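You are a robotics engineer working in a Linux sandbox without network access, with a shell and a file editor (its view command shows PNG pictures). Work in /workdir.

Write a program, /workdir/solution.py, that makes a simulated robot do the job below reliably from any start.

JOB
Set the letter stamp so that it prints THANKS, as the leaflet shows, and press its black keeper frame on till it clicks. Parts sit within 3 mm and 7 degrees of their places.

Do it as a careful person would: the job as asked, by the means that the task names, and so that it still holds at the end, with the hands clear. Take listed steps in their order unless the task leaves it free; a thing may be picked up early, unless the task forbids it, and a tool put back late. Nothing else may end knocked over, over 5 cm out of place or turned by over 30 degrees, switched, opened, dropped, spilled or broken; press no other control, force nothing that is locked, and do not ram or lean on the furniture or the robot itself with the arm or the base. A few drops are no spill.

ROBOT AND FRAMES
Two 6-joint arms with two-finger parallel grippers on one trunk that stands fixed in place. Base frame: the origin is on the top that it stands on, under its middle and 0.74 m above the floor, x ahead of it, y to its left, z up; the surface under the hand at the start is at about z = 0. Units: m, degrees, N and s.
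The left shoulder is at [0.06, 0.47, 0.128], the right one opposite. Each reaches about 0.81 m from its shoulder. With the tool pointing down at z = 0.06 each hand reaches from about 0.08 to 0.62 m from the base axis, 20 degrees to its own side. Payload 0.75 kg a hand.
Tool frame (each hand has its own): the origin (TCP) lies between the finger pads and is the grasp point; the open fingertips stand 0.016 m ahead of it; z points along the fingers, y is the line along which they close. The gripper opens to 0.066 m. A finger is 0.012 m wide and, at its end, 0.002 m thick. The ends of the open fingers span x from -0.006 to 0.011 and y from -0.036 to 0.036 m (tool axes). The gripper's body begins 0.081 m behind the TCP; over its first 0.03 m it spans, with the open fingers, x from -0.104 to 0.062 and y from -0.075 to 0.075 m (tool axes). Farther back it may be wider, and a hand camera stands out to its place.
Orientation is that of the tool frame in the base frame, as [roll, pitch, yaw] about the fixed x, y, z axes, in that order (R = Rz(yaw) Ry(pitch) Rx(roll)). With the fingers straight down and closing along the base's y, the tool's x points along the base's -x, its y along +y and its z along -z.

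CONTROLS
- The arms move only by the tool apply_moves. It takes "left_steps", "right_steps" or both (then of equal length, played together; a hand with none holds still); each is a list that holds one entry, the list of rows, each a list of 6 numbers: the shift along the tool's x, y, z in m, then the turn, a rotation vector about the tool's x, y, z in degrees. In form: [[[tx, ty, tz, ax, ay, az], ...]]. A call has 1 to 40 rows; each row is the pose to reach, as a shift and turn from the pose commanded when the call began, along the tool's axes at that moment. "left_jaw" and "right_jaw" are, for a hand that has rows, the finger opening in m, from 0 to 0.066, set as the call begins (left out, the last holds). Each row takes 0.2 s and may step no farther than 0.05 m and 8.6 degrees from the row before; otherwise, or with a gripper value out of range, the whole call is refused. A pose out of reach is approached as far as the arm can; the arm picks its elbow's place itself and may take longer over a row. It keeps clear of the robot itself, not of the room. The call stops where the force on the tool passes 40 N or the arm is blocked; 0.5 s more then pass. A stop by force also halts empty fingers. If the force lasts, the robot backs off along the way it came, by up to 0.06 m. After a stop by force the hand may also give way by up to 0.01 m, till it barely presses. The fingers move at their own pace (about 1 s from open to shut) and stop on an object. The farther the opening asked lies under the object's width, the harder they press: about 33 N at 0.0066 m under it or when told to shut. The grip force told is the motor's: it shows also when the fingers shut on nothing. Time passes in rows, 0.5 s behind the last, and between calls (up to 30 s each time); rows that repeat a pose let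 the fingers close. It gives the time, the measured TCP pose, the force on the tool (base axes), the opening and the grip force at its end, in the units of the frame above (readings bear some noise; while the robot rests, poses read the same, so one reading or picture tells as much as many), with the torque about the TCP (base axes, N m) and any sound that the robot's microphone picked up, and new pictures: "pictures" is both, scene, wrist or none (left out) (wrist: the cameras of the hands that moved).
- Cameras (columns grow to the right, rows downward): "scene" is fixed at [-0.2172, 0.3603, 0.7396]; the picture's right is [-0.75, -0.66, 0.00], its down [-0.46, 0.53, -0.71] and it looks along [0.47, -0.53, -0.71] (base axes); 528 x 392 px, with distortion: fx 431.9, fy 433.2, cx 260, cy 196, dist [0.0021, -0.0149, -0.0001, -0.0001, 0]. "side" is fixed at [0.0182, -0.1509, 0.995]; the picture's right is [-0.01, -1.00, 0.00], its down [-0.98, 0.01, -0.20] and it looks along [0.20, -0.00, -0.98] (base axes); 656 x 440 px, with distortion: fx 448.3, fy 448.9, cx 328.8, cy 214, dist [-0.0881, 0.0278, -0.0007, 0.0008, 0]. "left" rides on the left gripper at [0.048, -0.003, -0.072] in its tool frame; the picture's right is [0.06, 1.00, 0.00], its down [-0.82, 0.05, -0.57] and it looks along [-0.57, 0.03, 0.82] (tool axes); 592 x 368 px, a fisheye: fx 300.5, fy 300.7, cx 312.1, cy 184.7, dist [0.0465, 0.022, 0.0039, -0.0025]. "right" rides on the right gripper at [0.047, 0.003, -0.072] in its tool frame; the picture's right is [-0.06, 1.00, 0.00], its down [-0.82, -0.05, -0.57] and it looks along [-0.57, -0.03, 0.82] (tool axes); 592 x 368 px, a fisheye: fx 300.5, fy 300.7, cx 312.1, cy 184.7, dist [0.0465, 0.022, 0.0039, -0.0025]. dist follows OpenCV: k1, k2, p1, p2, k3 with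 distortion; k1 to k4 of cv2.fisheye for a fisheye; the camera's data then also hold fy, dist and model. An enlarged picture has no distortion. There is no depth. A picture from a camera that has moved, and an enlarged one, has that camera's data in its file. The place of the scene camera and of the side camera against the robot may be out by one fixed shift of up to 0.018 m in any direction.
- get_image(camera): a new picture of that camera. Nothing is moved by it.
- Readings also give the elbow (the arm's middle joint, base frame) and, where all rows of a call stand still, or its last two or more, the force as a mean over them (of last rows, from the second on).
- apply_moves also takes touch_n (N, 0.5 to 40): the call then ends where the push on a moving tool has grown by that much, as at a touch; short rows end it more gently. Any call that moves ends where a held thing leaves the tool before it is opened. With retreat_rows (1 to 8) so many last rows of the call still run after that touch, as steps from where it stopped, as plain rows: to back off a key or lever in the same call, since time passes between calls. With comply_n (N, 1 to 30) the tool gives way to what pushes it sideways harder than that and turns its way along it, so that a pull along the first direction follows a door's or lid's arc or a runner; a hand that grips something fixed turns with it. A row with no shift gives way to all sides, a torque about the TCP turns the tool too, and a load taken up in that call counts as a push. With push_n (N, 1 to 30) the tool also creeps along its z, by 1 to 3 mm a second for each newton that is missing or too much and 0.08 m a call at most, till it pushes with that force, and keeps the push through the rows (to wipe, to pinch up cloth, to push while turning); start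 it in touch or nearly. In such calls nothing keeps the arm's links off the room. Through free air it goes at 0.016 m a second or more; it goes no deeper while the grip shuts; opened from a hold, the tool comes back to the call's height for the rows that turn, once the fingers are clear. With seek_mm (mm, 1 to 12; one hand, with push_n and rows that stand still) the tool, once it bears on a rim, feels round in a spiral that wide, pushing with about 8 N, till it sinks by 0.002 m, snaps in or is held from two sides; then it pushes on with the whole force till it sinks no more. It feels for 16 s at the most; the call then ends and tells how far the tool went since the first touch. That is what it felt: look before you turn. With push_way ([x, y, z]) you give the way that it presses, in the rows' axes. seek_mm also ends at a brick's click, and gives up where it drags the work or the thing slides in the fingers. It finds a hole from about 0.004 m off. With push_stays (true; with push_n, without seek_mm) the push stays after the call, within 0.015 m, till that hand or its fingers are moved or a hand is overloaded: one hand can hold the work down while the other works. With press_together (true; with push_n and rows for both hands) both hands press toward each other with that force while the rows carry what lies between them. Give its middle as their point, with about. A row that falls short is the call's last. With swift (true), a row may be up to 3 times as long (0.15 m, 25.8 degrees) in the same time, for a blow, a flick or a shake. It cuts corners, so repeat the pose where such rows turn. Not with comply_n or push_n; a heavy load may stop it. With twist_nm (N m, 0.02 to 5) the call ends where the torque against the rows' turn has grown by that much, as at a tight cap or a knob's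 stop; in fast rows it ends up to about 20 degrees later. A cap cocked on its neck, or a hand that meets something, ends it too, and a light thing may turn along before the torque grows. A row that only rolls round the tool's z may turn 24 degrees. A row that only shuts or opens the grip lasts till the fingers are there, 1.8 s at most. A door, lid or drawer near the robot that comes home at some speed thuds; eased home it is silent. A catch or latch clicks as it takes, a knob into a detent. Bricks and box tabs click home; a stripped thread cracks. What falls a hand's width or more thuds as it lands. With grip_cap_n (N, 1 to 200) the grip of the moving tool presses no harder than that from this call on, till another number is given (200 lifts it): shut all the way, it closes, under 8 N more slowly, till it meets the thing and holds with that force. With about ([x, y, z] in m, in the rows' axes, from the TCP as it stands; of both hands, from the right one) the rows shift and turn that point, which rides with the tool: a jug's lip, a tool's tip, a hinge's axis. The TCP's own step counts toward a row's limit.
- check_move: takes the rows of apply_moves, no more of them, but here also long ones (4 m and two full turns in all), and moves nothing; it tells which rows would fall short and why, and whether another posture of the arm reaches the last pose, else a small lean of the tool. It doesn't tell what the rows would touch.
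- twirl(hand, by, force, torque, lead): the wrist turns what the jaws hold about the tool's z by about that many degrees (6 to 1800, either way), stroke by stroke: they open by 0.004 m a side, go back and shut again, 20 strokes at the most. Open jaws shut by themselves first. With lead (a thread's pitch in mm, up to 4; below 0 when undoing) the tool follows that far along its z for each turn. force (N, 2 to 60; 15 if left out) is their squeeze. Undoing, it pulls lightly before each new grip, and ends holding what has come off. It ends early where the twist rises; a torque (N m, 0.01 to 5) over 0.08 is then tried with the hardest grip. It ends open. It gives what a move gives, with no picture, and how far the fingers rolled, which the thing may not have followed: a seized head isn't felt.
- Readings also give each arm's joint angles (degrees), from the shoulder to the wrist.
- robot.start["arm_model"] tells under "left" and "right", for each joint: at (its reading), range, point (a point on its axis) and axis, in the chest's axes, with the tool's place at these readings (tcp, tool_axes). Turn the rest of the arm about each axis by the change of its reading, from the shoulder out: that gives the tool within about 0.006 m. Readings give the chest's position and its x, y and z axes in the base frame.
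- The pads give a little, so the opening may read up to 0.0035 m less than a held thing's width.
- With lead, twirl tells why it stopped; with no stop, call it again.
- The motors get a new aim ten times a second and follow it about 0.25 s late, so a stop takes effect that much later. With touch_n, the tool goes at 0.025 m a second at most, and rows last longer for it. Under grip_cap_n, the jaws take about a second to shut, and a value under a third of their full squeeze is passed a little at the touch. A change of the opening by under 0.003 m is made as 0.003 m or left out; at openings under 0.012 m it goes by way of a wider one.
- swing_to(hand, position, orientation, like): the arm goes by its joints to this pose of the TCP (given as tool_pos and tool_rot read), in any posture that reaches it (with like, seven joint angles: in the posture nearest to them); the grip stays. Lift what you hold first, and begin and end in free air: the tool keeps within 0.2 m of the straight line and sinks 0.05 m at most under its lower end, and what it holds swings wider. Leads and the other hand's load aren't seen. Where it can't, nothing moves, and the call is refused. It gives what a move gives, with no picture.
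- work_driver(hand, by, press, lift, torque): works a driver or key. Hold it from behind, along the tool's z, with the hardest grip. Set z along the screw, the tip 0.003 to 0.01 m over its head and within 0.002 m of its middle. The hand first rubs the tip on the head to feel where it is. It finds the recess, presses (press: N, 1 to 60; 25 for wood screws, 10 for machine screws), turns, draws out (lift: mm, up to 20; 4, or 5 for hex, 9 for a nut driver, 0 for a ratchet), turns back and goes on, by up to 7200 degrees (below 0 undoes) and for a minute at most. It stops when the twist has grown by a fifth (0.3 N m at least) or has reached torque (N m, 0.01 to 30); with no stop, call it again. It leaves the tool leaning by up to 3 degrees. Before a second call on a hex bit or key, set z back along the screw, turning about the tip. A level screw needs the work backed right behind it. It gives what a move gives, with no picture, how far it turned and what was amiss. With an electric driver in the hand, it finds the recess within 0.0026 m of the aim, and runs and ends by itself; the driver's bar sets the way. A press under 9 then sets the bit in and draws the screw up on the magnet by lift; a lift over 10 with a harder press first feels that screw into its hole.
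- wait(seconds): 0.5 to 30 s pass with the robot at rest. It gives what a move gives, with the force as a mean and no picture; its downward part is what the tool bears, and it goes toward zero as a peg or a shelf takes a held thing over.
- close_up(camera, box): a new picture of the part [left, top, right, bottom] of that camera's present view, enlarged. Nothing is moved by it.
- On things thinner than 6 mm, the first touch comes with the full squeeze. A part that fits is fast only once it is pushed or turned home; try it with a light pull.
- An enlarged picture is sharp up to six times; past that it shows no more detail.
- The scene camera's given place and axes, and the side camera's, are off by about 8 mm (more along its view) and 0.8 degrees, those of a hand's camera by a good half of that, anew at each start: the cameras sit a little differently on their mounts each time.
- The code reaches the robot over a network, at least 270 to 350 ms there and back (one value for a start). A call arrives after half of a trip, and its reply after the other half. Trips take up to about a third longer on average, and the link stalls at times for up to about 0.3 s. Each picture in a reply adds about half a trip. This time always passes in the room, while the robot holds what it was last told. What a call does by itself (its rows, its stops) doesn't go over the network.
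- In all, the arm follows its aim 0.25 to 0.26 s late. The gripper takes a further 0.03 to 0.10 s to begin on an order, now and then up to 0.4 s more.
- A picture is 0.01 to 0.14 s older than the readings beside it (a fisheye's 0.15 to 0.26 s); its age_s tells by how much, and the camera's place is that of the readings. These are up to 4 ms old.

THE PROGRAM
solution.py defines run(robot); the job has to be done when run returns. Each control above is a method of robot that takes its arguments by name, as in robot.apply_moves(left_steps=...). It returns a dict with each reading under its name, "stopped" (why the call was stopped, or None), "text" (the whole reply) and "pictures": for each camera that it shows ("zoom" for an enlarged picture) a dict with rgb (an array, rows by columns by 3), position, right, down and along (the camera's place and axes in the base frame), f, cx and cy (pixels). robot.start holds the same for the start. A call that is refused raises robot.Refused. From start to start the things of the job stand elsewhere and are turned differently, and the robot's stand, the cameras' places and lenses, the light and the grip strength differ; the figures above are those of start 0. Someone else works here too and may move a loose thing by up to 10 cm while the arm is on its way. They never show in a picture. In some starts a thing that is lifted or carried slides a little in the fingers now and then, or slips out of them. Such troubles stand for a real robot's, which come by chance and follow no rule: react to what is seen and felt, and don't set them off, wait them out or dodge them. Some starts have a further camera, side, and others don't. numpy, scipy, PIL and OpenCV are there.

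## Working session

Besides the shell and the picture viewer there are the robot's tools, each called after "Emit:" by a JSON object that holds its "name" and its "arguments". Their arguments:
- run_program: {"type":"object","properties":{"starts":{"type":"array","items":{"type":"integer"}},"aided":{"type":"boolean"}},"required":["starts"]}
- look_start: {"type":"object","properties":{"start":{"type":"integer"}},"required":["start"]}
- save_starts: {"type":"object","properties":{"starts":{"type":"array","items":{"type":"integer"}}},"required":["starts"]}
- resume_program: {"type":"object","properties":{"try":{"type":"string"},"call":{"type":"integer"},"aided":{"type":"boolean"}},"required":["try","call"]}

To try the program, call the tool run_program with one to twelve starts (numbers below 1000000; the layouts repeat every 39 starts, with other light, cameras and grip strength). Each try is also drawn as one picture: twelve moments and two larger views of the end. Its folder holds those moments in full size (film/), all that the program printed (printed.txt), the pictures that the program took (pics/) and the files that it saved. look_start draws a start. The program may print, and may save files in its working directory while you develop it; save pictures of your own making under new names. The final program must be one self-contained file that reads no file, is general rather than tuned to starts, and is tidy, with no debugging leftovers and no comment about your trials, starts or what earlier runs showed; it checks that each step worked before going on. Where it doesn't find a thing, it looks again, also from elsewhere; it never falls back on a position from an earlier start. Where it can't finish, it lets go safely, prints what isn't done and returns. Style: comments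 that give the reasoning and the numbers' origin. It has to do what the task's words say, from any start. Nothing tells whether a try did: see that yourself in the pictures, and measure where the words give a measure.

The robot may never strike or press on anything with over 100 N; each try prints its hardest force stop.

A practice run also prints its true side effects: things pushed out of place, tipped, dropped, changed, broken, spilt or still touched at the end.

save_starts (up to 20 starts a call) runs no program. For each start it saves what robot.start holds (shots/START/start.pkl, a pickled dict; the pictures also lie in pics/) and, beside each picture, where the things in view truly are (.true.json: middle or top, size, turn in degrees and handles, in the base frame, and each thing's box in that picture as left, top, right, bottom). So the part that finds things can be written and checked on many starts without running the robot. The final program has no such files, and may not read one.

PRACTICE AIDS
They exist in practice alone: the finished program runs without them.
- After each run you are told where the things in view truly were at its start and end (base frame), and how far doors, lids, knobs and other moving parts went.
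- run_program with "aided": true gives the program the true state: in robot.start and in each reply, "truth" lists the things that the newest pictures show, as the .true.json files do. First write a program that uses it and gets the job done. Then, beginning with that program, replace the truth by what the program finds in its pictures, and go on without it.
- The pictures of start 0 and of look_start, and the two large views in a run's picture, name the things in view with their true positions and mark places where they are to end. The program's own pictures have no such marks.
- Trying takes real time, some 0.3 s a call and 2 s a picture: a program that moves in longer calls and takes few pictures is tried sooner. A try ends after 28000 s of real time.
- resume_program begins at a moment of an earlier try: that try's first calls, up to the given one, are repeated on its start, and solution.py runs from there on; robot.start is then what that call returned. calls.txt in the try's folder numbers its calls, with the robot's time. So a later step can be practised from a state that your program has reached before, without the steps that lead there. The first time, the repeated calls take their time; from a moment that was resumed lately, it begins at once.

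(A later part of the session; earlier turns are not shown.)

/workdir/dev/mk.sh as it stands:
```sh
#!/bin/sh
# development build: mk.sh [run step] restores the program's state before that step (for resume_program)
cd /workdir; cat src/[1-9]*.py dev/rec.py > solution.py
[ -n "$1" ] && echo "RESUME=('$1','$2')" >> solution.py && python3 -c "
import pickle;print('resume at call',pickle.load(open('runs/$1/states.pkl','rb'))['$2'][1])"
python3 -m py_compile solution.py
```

```bash
cd /workdir; sed -n 1,290p src/70_job.py
```

```text
# ---------------------------------------------------------------- the job

class Unfinished(Exception):
    """The job can't be carried on."""


# Hand poses (x, y, lean in degrees) for the survey. The fingers leave a strip 0.11 m wide of each
# picture clear, so the strips lie 0.08 m apart; the hands lean to see the middle, which is far from both.
SURVEY = {"left": [(0.29, 0.07, -14), (0.21, 0.10, -3), (0.32, 0.15, 6), (0.22, 0.20, 15), (0.30, 0.29, 15)],
          "right": [(0.29, -0.35, 15), (0.23, -0.27, 15), (0.32, -0.19, 15), (0.21, -0.13, 10), (0.32, -0.09, -2), (0.22, -0.05, -12)]}
WIDE_OPEN = 0.066
MOST_LEGS = 7         # of a thing's way; a block on its head needs five at worst
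MOST_SETBACKS = 12    # in one step

# How a thing goes in: its heights over the seat when just clear and when 4.5 mm past where it could catch, how far
# out from its middle it must fit, and how near it is lined up there. A block's chamfer takes up 1.8 mm; the
# keeper's windows clear each block by 1 mm, less the block's own 0.3 mm of play.
Entry = namedtuple("Entry", "clear entered arm play")
ENTRY = dict.fromkeys(WORD, Entry(12 * MM, 4.5 * MM, 14 * MM, 1.1 * MM))
ENTRY["keeper"] = Entry(21.5 * MM, 14.5 * MM, 55 * MM, 0.65 * MM)


def looking_down(hand, x, y, lean=0.0, z=0.25):
    return pose(x, y, z, -np.sign(SHOULDER[hand][1]) * 90 * DEG, lean * DEG) @ DOWN


def strip_of(T):
    """The y of the clear strip that a hand camera sees from the tool pose T."""
    camera = T @ CAMERA["right"]
    ray = camera[:3, :3] @ [0, -0.4, 1]
    return camera[1, 3] - ray[1] / ray[2] * camera[2, 3]


PARKING = {"left": looking_down("left", 0.30, 0.38), "right": looking_down("right", 0.32, -0.38)}


def levelled(T, z):
    return pose(T[0, 3], T[1, 3], z, yaw_of(T))


def apart(T, other):
    """How far two poses differ; a turn counts by the way that it moves a point 40 mm out."""
    return norm(to_twist(inverse(T) @ other) * np.repeat([1, 0.04], 3))


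def nearest(poses, T):
    return min(poses, key=lambda other: apart(T, other))


class Job:
    def __init__(self, robot):
        self.robot, self.belief = robot, Belief()
        self.arms = {hand: Arm(robot, self.belief, hand) for hand in HANDS}
        self.clutter = np.zeros(TABLE.grid.shape[:2], np.float32)
        self.to_do = ["survey", *WORD, "keeper", "click"]

    def obstacles(self, *without):
        return Obstacles(self.belief, self.clutter, without)

    # ---- finding things

    def survey(self):
        views = []
        for hand in ("left", "right"):
            arm = self.arms[hand]
            for place in SURVEY[hand]:
                arm.travel([looking_down(hand, *place)], WIDE_OPEN)
                views.append(arm.look())
            if hand == "left":
                arm.travel([PARKING[hand]])
        self.read_survey(views)
        for name in [*WORD, "keeper", "mount"]:
            if name not in self.belief.things:
                self.search(name)
                self.clutter = survey_clutter(self.belief, views)      # it had been taken for clutter

    def read_survey(self, views):
        belief = self.belief
        for _ in range(2):      # the second time round, the arms' errors are known from the start
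            belief.start_over()
            for view in views:
                belief.moved(view.hand, view.joints, view.width)
                belief.observe(view, view.hand)
                self.note_letters(view)
        for name in ("mount", "keeper"):
            self.note_bar(views, name)
        for arm in self.arms.values():
            arm.read(arm.reply)
        self.clutter = survey_clutter(belief, views)

    def note_letters(self, view, wanted=None):
        """Follow up the loose blocks in a view; gives their letters. One that is far from its place has been moved."""
        belief, noted = self.belief, []
        for likeness, letter, seen in find_letters(belief, view):
            T = belief.camera(view) @ seen
            clutter = self.clutter[TABLE.index(T[:3, 3])]
            if letter in (*noted, *belief.fallen) or belief.carrier(letter) or clutter > TALL_CLUTTER:
                continue
            known = letter in belief.things
            if known and letter in SAME_UPSIDE_DOWN and T[:3, 0] @ belief.pose(letter)[:3, 0] < 0:
                seen = seen @ pose(yaw=np.pi)
            if not known or belief.bearing(view, letter, seen).surprise > TOO_SURPRISING:
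                taken = any(norm(belief.pose(other)[:2, 3] - T[:2, 3]) < 0.015 for other in belief.things if other != letter)
                if likeness < (SURE if taken else MAYBE if letter == wanted and clutter <= LOW_CLUTTER else SURE if known else LIKELY):
                    continue
                if known:debug("moved", letter, T[:2, 3].round(3), "%.2f" % likeness)
                self.found(letter, belief.camera(view) @ seen, spread_of(60, 0.1, 0.1, 10))
            belief.absorb(view, letter, belief.bearing(view, letter, seen))
            noted.append(letter)
        return noted

    def note_bar(self, views, name):
        """Look for the mount or the keeper in some views; gives whether it is there."""
        belief, T = self.belief, find_bar(self.belief, views, name)
        if T is None:
            return False
        if name in belief.things:
            T = nearest([T, T @ pose(yaw=np.pi)], belief.pose(name))
        self.found(name, T, spread_of(6, 0.3, 0.1, 2) if name == "mount" else spread_of(6, 6, 3, 2))
        if not any([belief.observe(view, name, least=0.45) for view in views]):
            return False
        if name == "keeper":
            self.note_rest(views)
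        T = belief.pose(name)
        debug("bar", name, T[:3, 3].round(4), "%.1f" % (lean_of(T) / DEG), quiet=abs(T[2, 3] - KEEPER_REST * (name == "keeper")) < 3 * MM)
        return True

    def note_rest(self, views):
        """The keeper's height and tilt show poorly from above. It lies flat on its cradle or
        on the table, unless it has fallen on something; then it is looked at from all sides."""
        belief, T = self.belief, self.belief.pose("keeper")
        bottom = min((0, KEEPER_REST), key=lambda z: abs(T[2, 3] - z))
        if abs(T[2, 3] - bottom) < 6 * MM and lean_of(T) < 4 * DEG:
            self.found("keeper", levelled(T, bottom), spread_of(4, 0.3, 0.1, 1))
            for view in views:
                belief.observe(view, "keeper")
            return
        views = [view for _, view in self.views_round(T[:3, 3])]
        for slack in (1, 0.3):
            self.found("keeper", belief.pose("keeper"), spread_of(6, 10, 12, 3) * slack)
            for view in views:
                belief.loosen("keeper", spread_of(1, 2, 2, 0.5) * slack ** 2)
                seen = belief.observe(view, "keeper", least=0.5)
                debug("rest", seen, belief.pose("keeper")[:3, 3].round(4), belief.pose("keeper")[2, :2].round(2), quiet=True)

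    def found(self, name, T, spread):
        self.belief.place(name, T, spread)
        self.clutter[(grown(heights_of(self.belief, [name]), 0.03) > 0) & (self.clutter <= LOW_CLUTTER)] = 0

    def search(self, name, fallen=False):
        """Look for a thing from the survey's places, those near where it was first, then from others between them.
        A block that may have fallen is sought by its colour, since its letter may not show."""
        belief, views = self.belief, []
        belief.fallen.discard(name)
        was = belief.pose(name)[:3, 3] if name in belief.things else np.zeros(3)
        for shift in ((0, 0, 0), (0.03, 0.04, -0.03)):
            places = [(hand, pose(*np.multiply(shift, [1, -np.sign(place[1]), 1])) @ looking_down(hand, *place))
                      for hand in HANDS for place in SURVEY[hand]]
            for hand, T in sorted(places, key=lambda p: (p[0] != ("left" if was[1] > 0.05 else "right"), abs(strip_of(p[1]) - was[1]))):
                arm = self.call_up(hand)
                self.travel(arm, T, None if arm.held else WIDE_OPEN)
                views.append(arm.look())
                there = name in self.note_letters(views[-1], None if fallen else name)
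                if name not in WORD:
                    there = self.note_bar(views, name)
                elif fallen:
                    place = belief.pose(name)[:2, 3] if there else find_colour(belief, views[-1], self.clutter, name)
                    there = place is not None and self.note_fallen(name, place)
                if there:
                    return
            fallen = not fallen
        raise Unfinished(f"{name} can't be found")

    def views_round(self, place):
        """Look at a place from all sides, or from as near to that as the hand can get; gives the arm and each view."""
        arm = self.call_up("left" if place[1] > 0 else "right")
        for angle in np.arange(6) * 60 * DEG:
            obstacles = self.obstacles()
            for x in np.linspace(place[0], 0.25, 6):      # the arms have most room at x = 0.25
                T = looking_down(arm.hand, x + 0.07 * np.cos(angle), 0)
                T[1, 3] += place[1] + 0.05 * np.sin(angle) - strip_of(T)
                if obstacles.strain(arm.hand, T, WIDE_OPEN) < np.inf:
                    self.travel(arm, T, None if arm.held else WIDE_OPEN)
                    view = arm.look()
                    self.note_letters(view)
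                    yield arm, view
                    break

    def look_round(self, name):
        """See how much room there truly is round a thing, as the survey errs on the safe side."""
        clutter = self.clutter
        for _, view in self.views_round(self.belief.pose(name)[:3, 3]):
            clutter = carved(clutter, self.belief, view)
        self.clutter = np.minimum(self.clutter, grown(clutter, 0.008))

    def note_fallen(self, name, place):
        """Find how the block lies whose colour or letter has shown at a place; gives whether it is there."""
        belief, views, patches = self.belief, [], []
        belief.fallen.add(name)
        belief.place(name, pose(*place), spread_of(10, 10, 90, 90))
        for arm, view in self.views_round(place):
            closer = arm.look_closer(view, name)
            patch = coloured(closer.smooth, table_colour(belief, view, self.clutter), name)
            views.append(view)
            if patch.sum() * (belief.camera(view)[2, 3] / closer.lens["f"] / MM) ** 2 > SMALLEST_PATCH:
                patches.append((closer, patch))
        T, overlap = fit_colour(belief, patches) if len(patches) > 1 else (None, 0)
        debug("fallen", name, len(patches), "%.2f" % overlap, overlap and (apply(T, BLOCK_MIDDLE).round(4), T[:3, 2].round(2)))
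        # A lying block overlaps its patches by 0.87 and more. An upright one shows little colour, but its letter.
        upright = fit_faces(belief, views, name) if overlap < 0.85 else None
        if upright is None and overlap < 0.5:
            belief.fallen.discard(name)
            return False
        T = T if upright is None else upright
        if upright is not None:debug("upright", T[:3, 3].round(4))
        on_table = lowest(T) < 6 * MM
        self.found(name, raised(T, -lowest(T) * on_table), spread_of(2, 2, 3, 3))
        if on_table and T[2, 2] > np.cos(15 * DEG):
            self.stand(name)
        return True

    def stand(self, name):
        """Take a thing to stand on the table where it is."""
        self.belief.fallen.discard(name)
        self.belief.place(name, levelled(self.belief.pose(name), 0), spread_of(4, 0.1, 0.1, 4))

    def see_mount(self, view):
        """Fit the mount in a view. It is light, so a touch may have shifted it by some millimetres."""
        if not self.belief.observe(view, "mount", least=0.5):
            self.belief.loosen("mount", spread_of(3, 0, 0, 2))
            if not self.belief.observe(view, "mount"):
                raise Lost("mount")

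    def locate(self, arm, name):
        """Fit a thing that should lie under the hand."""
        belief, view = self.belief, arm.look()
        before = belief.pose(name)
        noted = self.note_letters(view)
        if apart(before, belief.pose(name)) > 0.015:
            raise Setback(f"{name} has been moved")
        if name in belief.fallen:
            view = arm.look_closer(view, name)
        if not belief.observe(view, name, least=0.5 if name in belief.fallen else 0.6):
            raise Lost(name, fallen=name in (*noted, *belief.fallen))
        if name in WORD and name not in belief.fallen and not shows_letter(view, belief.seen_from(view, name), name):
            raise Lost(name)

    # ---- carrying things

    def travel(self, arm, goal, jaw=None):
        carried = [hand_points(max(round(arm.width, 3), jaw or 0))]
        for name in arm.held:
            carried += [apply(inverse(arm.pose) @ self.belief.pose(name), corners) for corners in SHAPES[name].corners]
        corners = self.obstacles().route(arm.hand, arm.pose, goal, np.vstack(carried))
        if corners is None:
            raise Setback("no clear way")
        arm.travel(corners, jaw)

    def call_up(self, hand):
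        """The arm of that hand, with the other one out of its way."""
        for other in self.arms.values():
            if other.hand != hand and norm(other.pose[:3, 3] - PARKING[other.hand][:3, 3]) > 0.05:
                self.travel(other, PARKING[other.hand])
        return self.arms[hand]

    def pick_up(self, arm, name, grasp):
        belief = self.belief
        over = at_height(belief.pose(name) @ grasp.pose, TRAVEL_HEIGHT)
        blind = over[2, 0] < -np.sin(25 * DEG)      # leaning so, the camera doesn't see what is straight under the fingers
        self.travel(arm, at_height(over @ pose(z=-0.08 * blind), TRAVEL_HEIGHT), grasp.width + SPARE)
        self.locate(arm, name)
        if blind:
            self.travel(arm, over)
        goal = belief.pose(name) @ grasp.pose
        arm.settle(goal, goal[2, 3] + 0.025, 1.3 * MM)
        if arm.pose[2, 3] > goal[2, 3] + 5 * MM:
            raise Setback(f"the fingers came down on something over {name}")
        arm.grip(0)
        least = 11 * MM if name in belief.fallen else grasp.width - 4 * MM      # a fallen block may turn as it is gripped
        if not least < arm.width < grasp.width + 2 * MM:
            closed = arm.width
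            arm.grip(grasp.width + SPARE)
            raise Setback(f"the fingers closed to {closed / MM:.0f} mm on {name}")
        # Closing, the fingers draw the thing to their middle and square it.
        in_hand = inverse(grasp.pose)
        in_hand[[0, 2], 3] = (inverse(arm.pose) @ belief.pose(name))[[0, 2], 3]
        belief.place(name, arm.pose @ in_hand, spread_of(1.5, 1.5, 2.5, 1.5), arm.hand)
        arm.grasp = grasp._replace(width=arm.width + MM) if name in belief.fallen else grasp
```

```bash
cd /workdir; sed -n 291,560p src/70_job.py; cat dev/rec.py
```

```text
        arm.rise(0.02)

    def check_hold(self, arm, name):
        """Find how a thing sits in the fingers; gives the hand's view."""
        belief, view = self.belief, arm.look()
        if arm.width < arm.grasp.width - 4 * MM:
            raise Lost(name)
        if name in belief.fallen:      # it is only to be set down, and is looked at anew there
            return view
        closer = arm.look_closer(view, name)
        belief.loosen(name, spread_of(0.3, 0.3, 0.7, 0.3))
        before, fit = belief.pose(name), belief.fit(closer, name)
        debug("hold", "%.2f %.0f" % (fit.share, fit.surprise), quiet=fit.share > .7 and fit.surprise < 15)
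        if fit.share < 0.8:
            # A wide search always finds somewhat more edges; after a true slide it finds many more.
            slack = spread_of(3, 4, 8, 2)
            wide = belief.fit(closer, name, slack)
            debug("wide", "%.2f %.0f" % (wide.share, wide.surprise), quiet=True)
            if wide.share > fit.share + 0.12:
                belief.loosen(name, slack)
                fit = wide
        if fit.share < 0.55:
            raise Askew(name)
        belief.absorb(closer, name, fit)
        slide = to_twist(inverse(before) @ belief.pose(name))
        debug("slide", (slide / [MM, MM, MM, DEG, DEG, DEG]).round(1), quiet=norm(slide[:3]) < 2 * MM and norm(slide[3:]) < 2 * DEG)
        if norm(slide[:2]) > 4 * MM or norm(slide[3:]) > 4 * DEG:      # enough to call for another posture
            raise Setback(f"{name} has slid in the fingers")
        return view

    def hold_on(self, arm, name):
        """The tool's pose in the frame of the thing that it holds."""
        return inverse(self.belief.pose(name)) @ arm.pose

    def tool_for(self, arm, name, target):
        return target @ self.hold_on(arm, name)

    def set_down(self, arm, name, stop):
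        self.travel(arm, at_height(self.tool_for(arm, name, stop), TRAVEL_HEIGHT))
        self.note_letters(self.check_hold(arm, name))
        if not lies_free(self.obstacles(name), name, stop):
            raise Setback(f"something lies where {name} was to be set down")
        self.let_go(arm, name, stop)

    def let_go(self, arm, name, stop):
        goal = raised(self.tool_for(arm, name, stop), overhang(self.hold_on(arm, name)))
        arm.settle(raised(goal, 4 * MM), goal[2, 3] + 0.035, 3 * MM)
        arm.rise(goal[2, 3] - arm.pose[2, 3] - 0.5 * MM)
        arm.grip(arm.grasp.width + SPARE)
        if stop[2, 2] > 0.99:
            self.stand(name)
        else:
            self.belief.place(name, stop, spread_of(4, 1, 3, 3))
        arm.rise(0.03)

    # ---- putting the stamp together

    def offset(self, name, seat):
        """The twist from a seat (mount's frame) to the thing that belongs there."""
        return to_twist(inverse(self.belief.pose("mount") @ seat) @ self.belief.pose(name))

    def line_up(self, arm, name, seat):
        """Bring a held thing right over its seat, seeing both in one picture."""
        belief, entry = self.belief, ENTRY[name]

        def goal():
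            return self.tool_for(arm, name, raised(belief.pose("mount") @ seat, entry.clear))

        over = at_height(goal(), TRAVEL_HEIGHT)
        if name == "keeper":      # from straight above, it hides the mount
            beside = [pose(*belief.pose("mount")[:3, 1] * side) @ over for side in (-0.055, 0.055)]
            over = min(beside, key=lambda T: self.obstacles().strain(arm.hand, T, arm.grasp.width))
        self.travel(arm, over)
        self.see_mount(self.check_hold(arm, name))
        for _ in range(4):
            ends = apply(inverse(arm.pose) @ belief.pose(name), [(-entry.arm, 0, 0), (entry.arm, 0, 0)])
            arm.settle(goal(), goal()[2, 3] + 0.025, 0.7 * entry.play, ends)
            self.see_mount(self.check_hold(arm, name))
            debug("miss %.1f" % (arm.miss(goal(), ends) / MM), (self.offset(name, seat) / [MM, MM, MM, DEG, DEG, DEG]).round(1), quiet=True)
            if arm.miss(goal(), ends) < entry.play:
                return

    def enter(self, arm, name, seat):
        """Lower a thing that is lined up past where it could catch; gives whether it went in."""
        entered = ENTRY[name].entered
        arm.rise(entered - self.offset(name, seat)[2], step=0.003)
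        debug("entered", (self.offset(name, seat) / [MM, MM, MM, DEG, DEG, DEG]).round(1), quiet=True)
        if self.offset(name, seat)[2] > entered + 2 * MM:
            arm.press(3, 6)      # more than the joints' friction, too little to harm
            caught = self.offset(name, seat)[2] > entered + 2 * MM
            debug("nudged", (self.offset(name, seat) / [MM, MM, MM, DEG, DEG, DEG]).round(1))
            arm.press(0)
            if caught:
                return False
        if name == "keeper":      # caught at one end, it tips in the fingers while the hand goes on down
            self.check_hold(arm, name)
            debug("seen", (self.offset(name, seat) / [MM, MM, MM, DEG, DEG, DEG]).round(1), quiet=True)
            return self.offset(name, seat)[2] + ENTRY[name].arm * abs(self.offset(name, seat)[4]) < entered + 3 * MM
        return True

    def seat(self, arm, name, seat):
        self.line_up(arm, name, seat)
        self.belief.loosen("mount", spread_of(1.5, 0, 0, 1))      # it is light, and what goes in may drag it
        if not self.enter(arm, name, seat):
            arm.rise(0.02)
            raise Setback(f"{name} did not go in")
        arm.rise(overhang(self.hold_on(arm, name)) - ENTRY[name].entered, step=0.003)
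        debug("down", (self.offset(name, seat) / [MM, MM, MM, DEG, DEG, DEG]).round(1), quiet=True)
        arm.grip(arm.grasp.width + SPARE)
        self.belief.place(name, self.belief.pose("mount") @ seat, spread_of(0.5, 3, 3, 1), "mount")
        arm.rise(0.03)

    def check_seated(self, arm, name):
        """Look whether a thing that was let go on the mount sits in its place; if not, it counts as loose."""
        belief, view = self.belief, arm.look()
        self.see_mount(view)
        seat = nearest(seats_of(np.eye(4), name), inverse(belief.pose("mount")) @ belief.pose(name))
        closer = arm.look_closer(view, name)
        seen = belief.observe(closer, name)
        off = self.offset(name, seat)
        debug("after", seen, (off / [MM, MM, MM, DEG, DEG, DEG]).round(1), quiet=seen and abs(off[2]) < 2 * MM)
        # Caught on a pocket's rim, a block stands 9 mm high or leans by 20 degrees and more.
        if seen and off[2] < 4 * MM and norm(off[3:]) < 6 * DEG:
            return belief.place(name, belief.pose("mount") @ seat, spread_of(0.2, 0.2, 0.2, 0.2), "mount")
        belief.place(name, raised(belief.pose("mount") @ seat, 5 * MM), spread_of(3, 6, 10, 5))
        if not belief.observe(closer, name):
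            raise Lost(name, fallen=True)
        raise Setback(f"{name} does not sit right")

    def next_leg(self, name):
        belief, obstacles, hand = self.belief, self.obstacles(name), self.belief.carrier(name)
        held = hand and [self.arms[hand].grasp._replace(cost=0, pose=self.hold_on(self.arms[hand], name))]
        if name in belief.fallen:
            return plan_righting(obstacles, name, belief.pose(name), held)
        grasps = held or strained(obstacles, belief.pose(name), GRASPS[name])
        leg = plan_carry(obstacles, name, grasps, seats_of(belief.pose("mount"), name))
        return best_leg(obstacles, held, free_stops(obstacles, name)) if held and leg is NO_WAY else leg

    def fit(self, name):
        """Carry a thing to its seat, from wherever it is by now."""
        belief, arm = self.belief, None
        for _ in range(MOST_LEGS):
            if belief.carrier(name) == "mount":
                return self.check_seated(arm or self.hover_over(name), name)
            leg = self.next_leg(name)
            for end in (name, "mount"):
                if leg is NO_WAY:
                    self.look_round(end)
                    leg = self.next_leg(name)
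            if leg is NO_WAY:
                raise Unfinished(f"there is no way to bring {name} to its place")
            debug(name, leg.grasp.hand, "%.1f" % leg.cost, "" if leg.target[2, 3] > 14 * MM else leg.target[:3, 3], quiet=leg.cost < 2)
            seat, arm = inverse(belief.pose("mount")) @ leg.target, self.call_up(leg.grasp.hand)
            if not arm.held:
                self.pick_up(arm, name, leg.grasp)
            if name not in belief.fallen and leg.target[2, 3] > 5 * MM:
                self.seat(arm, name, seat)
            else:
                self.set_down(arm, name, leg.target)
        raise Unfinished(f"{name} can't be brought nearer to its place")

    def hover_over(self, name):
        """An arm, brought to where it has a good view of a thing."""
        T = self.belief.pose(name)
        grasps = strained(self.obstacles(name), raised(T, 0.03), GRASPS[name])
        if not grasps:
            raise Unfinished(f"{name} is out of reach")
        arm = self.call_up(grasps[0].hand)
        self.travel(arm, raised(T @ grasps[0].pose, 0.03), grasps[0].width + SPARE)
        return arm

    def choose_direction(self):
        """The mount is the same from both ends, so the word begins at the end that is easier on the arms."""
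        def cost(mount):
            return sum(min(20, plan_carry(obstacles, name, grasps, seats_of(mount, name)).cost) for name, obstacles, grasps in letters)
        letters = [(name, self.obstacles(name), strained(self.obstacles(name), self.belief.pose(name), GRASPS[name])) for name in WORD]
        mount = self.belief.pose("mount")
        self.found("mount", min([mount, mount @ pose(yaw=np.pi)], key=cost), spread_of(3, 0.3, 0.1, 1))

    def clicked(self):
        return any(word in arm.heard for arm in self.arms.values() for word in ("snap", "click"))

    def click(self):
        """Press on the keeper, a little harder each time, till it is heard to snap."""
        belief = self.belief
        for presses in PRESSES:
            for press in [] if self.clicked() else strained(self.obstacles(), belief.pose("mount"), presses)[:1]:
                arm = self.call_up(press.hand)
                self.travel(arm, raised(belief.pose("mount") @ press.pose, 0.03), press.width + SPARE)
                self.see_mount(arm.look())
                goal = belief.pose("mount") @ press.pose
                arm.settle(goal, goal[2, 3] + 0.025, 1.3 * MM)
                arm.rise(goal[2, 3] - arm.pose[2, 3] - 5 * MM, step=0.003)
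                force = 5
                # Push fits take up to 30 N; the reading includes friction, and the robot stops at 40 N.
                while arm.press(force - 2, force) < 33 and force < 50 and not self.clicked():
                    debug("press", force, arm.reply[arm.hand + "_ft_force"], "%.1f" % ((arm.pose[2, 3] - goal[2, 3]) / MM), quiet=True)
                    force += 4
                debug("pressed", press.hand, press.pose[0, 3].round(3), force, arm.reply[arm.hand + "_ft_force"])
                arm.press(*np.linspace(force, 0, 4))
                arm.rise(0.04)
        if not self.clicked():
            raise Unfinished("the keeper would not click")

    # ---- the whole

    def recover(self, why):
        belief = self.belief
        for arm in self.arms.values():
            for name in arm.held:
                arm.grip(0)
                if arm.width < arm.grasp.width - 4 * MM:
                    belief.place(name, levelled(belief.pose(name), 0), spread_of(30, 0.1, 0.1, 30))
                    why = Lost(name, fallen=True)
                elif isinstance(why, Askew):
                    self.put_away(arm, name)
        if isinstance(why, Lost):
            self.search(why.name, why.fallen)

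    def put_away(self, arm, name):
        """Set a held thing down on any free spot."""
        obstacles, grasp = self.obstacles(name), arm.grasp._replace(pose=self.hold_on(arm, name))
        leg = self.next_leg(name) if name in self.belief.fallen else best_leg(obstacles, [grasp], free_stops(obstacles, name))
        if leg is NO_WAY:
            raise Unfinished(f"there is nowhere to set {name} down")
        self.travel(arm, at_height(leg.target @ grasp.pose, TRAVEL_HEIGHT))
        self.let_go(arm, name, leg.target)

    def do(self, step):
        if step == "survey":
            self.survey()
            self.choose_direction()
        elif step == "click":
            self.click()
        else:
            self.fit(step)

    def work(self):
        why, setbacks = None, 0
        while self.to_do:
            try:
                if why:
                    self.recover(why)
                self.do(self.to_do[0])
                self.to_do.pop(0)
                why, setbacks = None, 0
            except Setback as setback:
                print(f"{self.to_do[0]}: {setback}")
                why, setbacks = setback, setbacks + 1
                if setbacks > MOST_SETBACKS:
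                    raise Unfinished(f"{self.to_do[0]} went wrong too often")

    def finish(self):
        for arm in self.arms.values():
            with suppress(Setback, Unfinished):
                for name in arm.held:
                    self.put_away(arm, name)
            with suppress(Setback):
                self.travel(arm, PARKING[arm.hand])


def run(robot):
    job = Job(robot)
    try:
        job.work()
        print("The stamp is set and its keeper has clicked.")
    except Unfinished as why:
        print(f"Stopped, as {why}. Not done: {', '.join(job.to_do)}.")
    job.finish()


# ---- development recorder (not part of the final program)
import pickle as _pickle, time as _time, traceback as _tb, builtins as _b, copy as _copy
class _Rec:
    def __init__(s,r):s._r=r;s.start=r.start;s.Refused=r.Refused;s.calls=[];s.states={};s.base=0
    def __getattr__(s,n):
        def f(**kw):
            r=getattr(s._r,n)(**kw)
            ex={k:v for k,v in r.items() if k not in('text','pictures','truth','stops so far','stopped') and not k.startswith(('left_','right_','chest','clock','right joints allow','left joints allow')) and v is not None}
            if ex and n not in('close_up','get_image','check_move'):debug('#',n,str(ex)[:220],quiet=ex==s.__dict__.get('ex'))
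            s.ex=ex
            e=dict(r);e['pictures']={k:dict(p,rgb=cv2.imencode('.png',p['rgb'])[1]) for k,p in r.get('pictures',{}).items()}
            s.calls.append((n,kw,e));return r
        return f
def print(*a):_b.print(REC.base+len(REC.calls),*a)
LOG=[]
def debug(*a,quiet=False):
    LOG.append(' '.join(map(str,(REC.base+len(REC.calls),*a))))
    if not quiet:print(*a)
def _state(J):
    arms={h:{k:({a:b for a,b in v.items() if a!='pictures'} if k=='reply' else tuple(v) if k=='grasp' and v else v) for k,v in A.__dict__.items() if k not in('robot','belief')} for h,A in J.arms.items()}
    return _copy.deepcopy((J.belief.__dict__,arms,{k:v for k,v in J.__dict__.items() if k not in('robot','belief','arms')}))
def _restore(J,st):
    b,arms,rest=_copy.deepcopy(st);J.belief.__dict__.update(b);J.__dict__.update(rest)
    for h in arms:J.arms[h].__dict__.update(arms[h]);J.arms[h].grasp=J.arms[h].grasp and Grasp(*J.arms[h].grasp)
_do,_init=Job.do,Job.__init__
def _do2(J,step):
    REC.states.setdefault(step,(len(REC.calls),REC.base+len(REC.calls),_state(J)));_do(J,step)
_rec=Job.recover
def _rec2(J,why):
    if not globals().get('RESUME') or len(REC.calls):REC.states['r%d'%(REC.base+len(REC.calls))]=(len(REC.calls),REC.base+len(REC.calls),_state(J),(type(why).__name__,why.__dict__))
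    _rec(J,why)
Job.recover=_rec2
def _init2(J,robot):
    _init(J,robot)
    if globals().get('RESUME'):
        _,REC.base,st,*why=_pickle.load(open('/workdir/runs/%s/states.pkl'%RESUME[0],'rb'))[RESUME[1]];_restore(J,st);J.belief.__dict__.setdefault('fallen',set())
        if why:
            w=globals()[why[0][0]]('x');w.__dict__.update(why[0][1]);REC.states['r0']=(0,REC.base,_state(J),why[0]);J.recover(w)
_send=Arm.send;_plan={};_rng=np.random.default_rng()
def _send2(A,aims,jaw=None,**o):
    for name in A.held:
        if name in globals().get('DROPS',()):
            left=_plan.setdefault(name,[int(_rng.integers(*DROPS[name]))])
            if left[0]>=0 and len(aims)>left[0] and jaw is None and not o:
                k=left[0];_send(A,aims[:k] or [A.aim]);left[0]=-1;debug('DROP',name,A.belief.pose(name)[:3,3].round(3))
                _send(A,aims[k:k+3],jaw=A.grasp.width+.006);_send(A,[A.aim],jaw=0);A.lose_track();raise Setback('the held thing left the tool')
            if left[0]>=0:left[0]=max(0,left[0]-len(aims))
    _send(A,aims,jaw,**o)
Arm.send=_send2
_run=run
def run(robot):
    global REC
    REC=_Rec(robot);Job.do,Job.__init__=_do2,_init2
    try:_run(REC)
    except Exception:_b.print(" | ".join(l.strip() for l in _tb.format_exc().splitlines() if l.strip()[0] not in "~^")[-420:])
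    finally:
        open('log.txt','w').write('\n'.join(LOG)+'\n')
        _pickle.dump(({k:v for k,v in REC.start.items() if k!='pictures'},REC.calls),open('calls.pkl','wb'));_pickle.dump(REC.states,open('states.pkl','wb'))
```

```bash
cd /workdir; sh dev/mk.sh; tail -3 solution.py; grep -c DROPS= solution.py
```

```text
    finally:
        open('log.txt','w').write('\n'.join(LOG)+'\n')
        _pickle.dump(({k:v for k,v in REC.start.items() if k!='pictures'},REC.calls),open('calls.pkl','wb'));_pickle.dump(REC.states,open('states.pkl','wb'))
0
```

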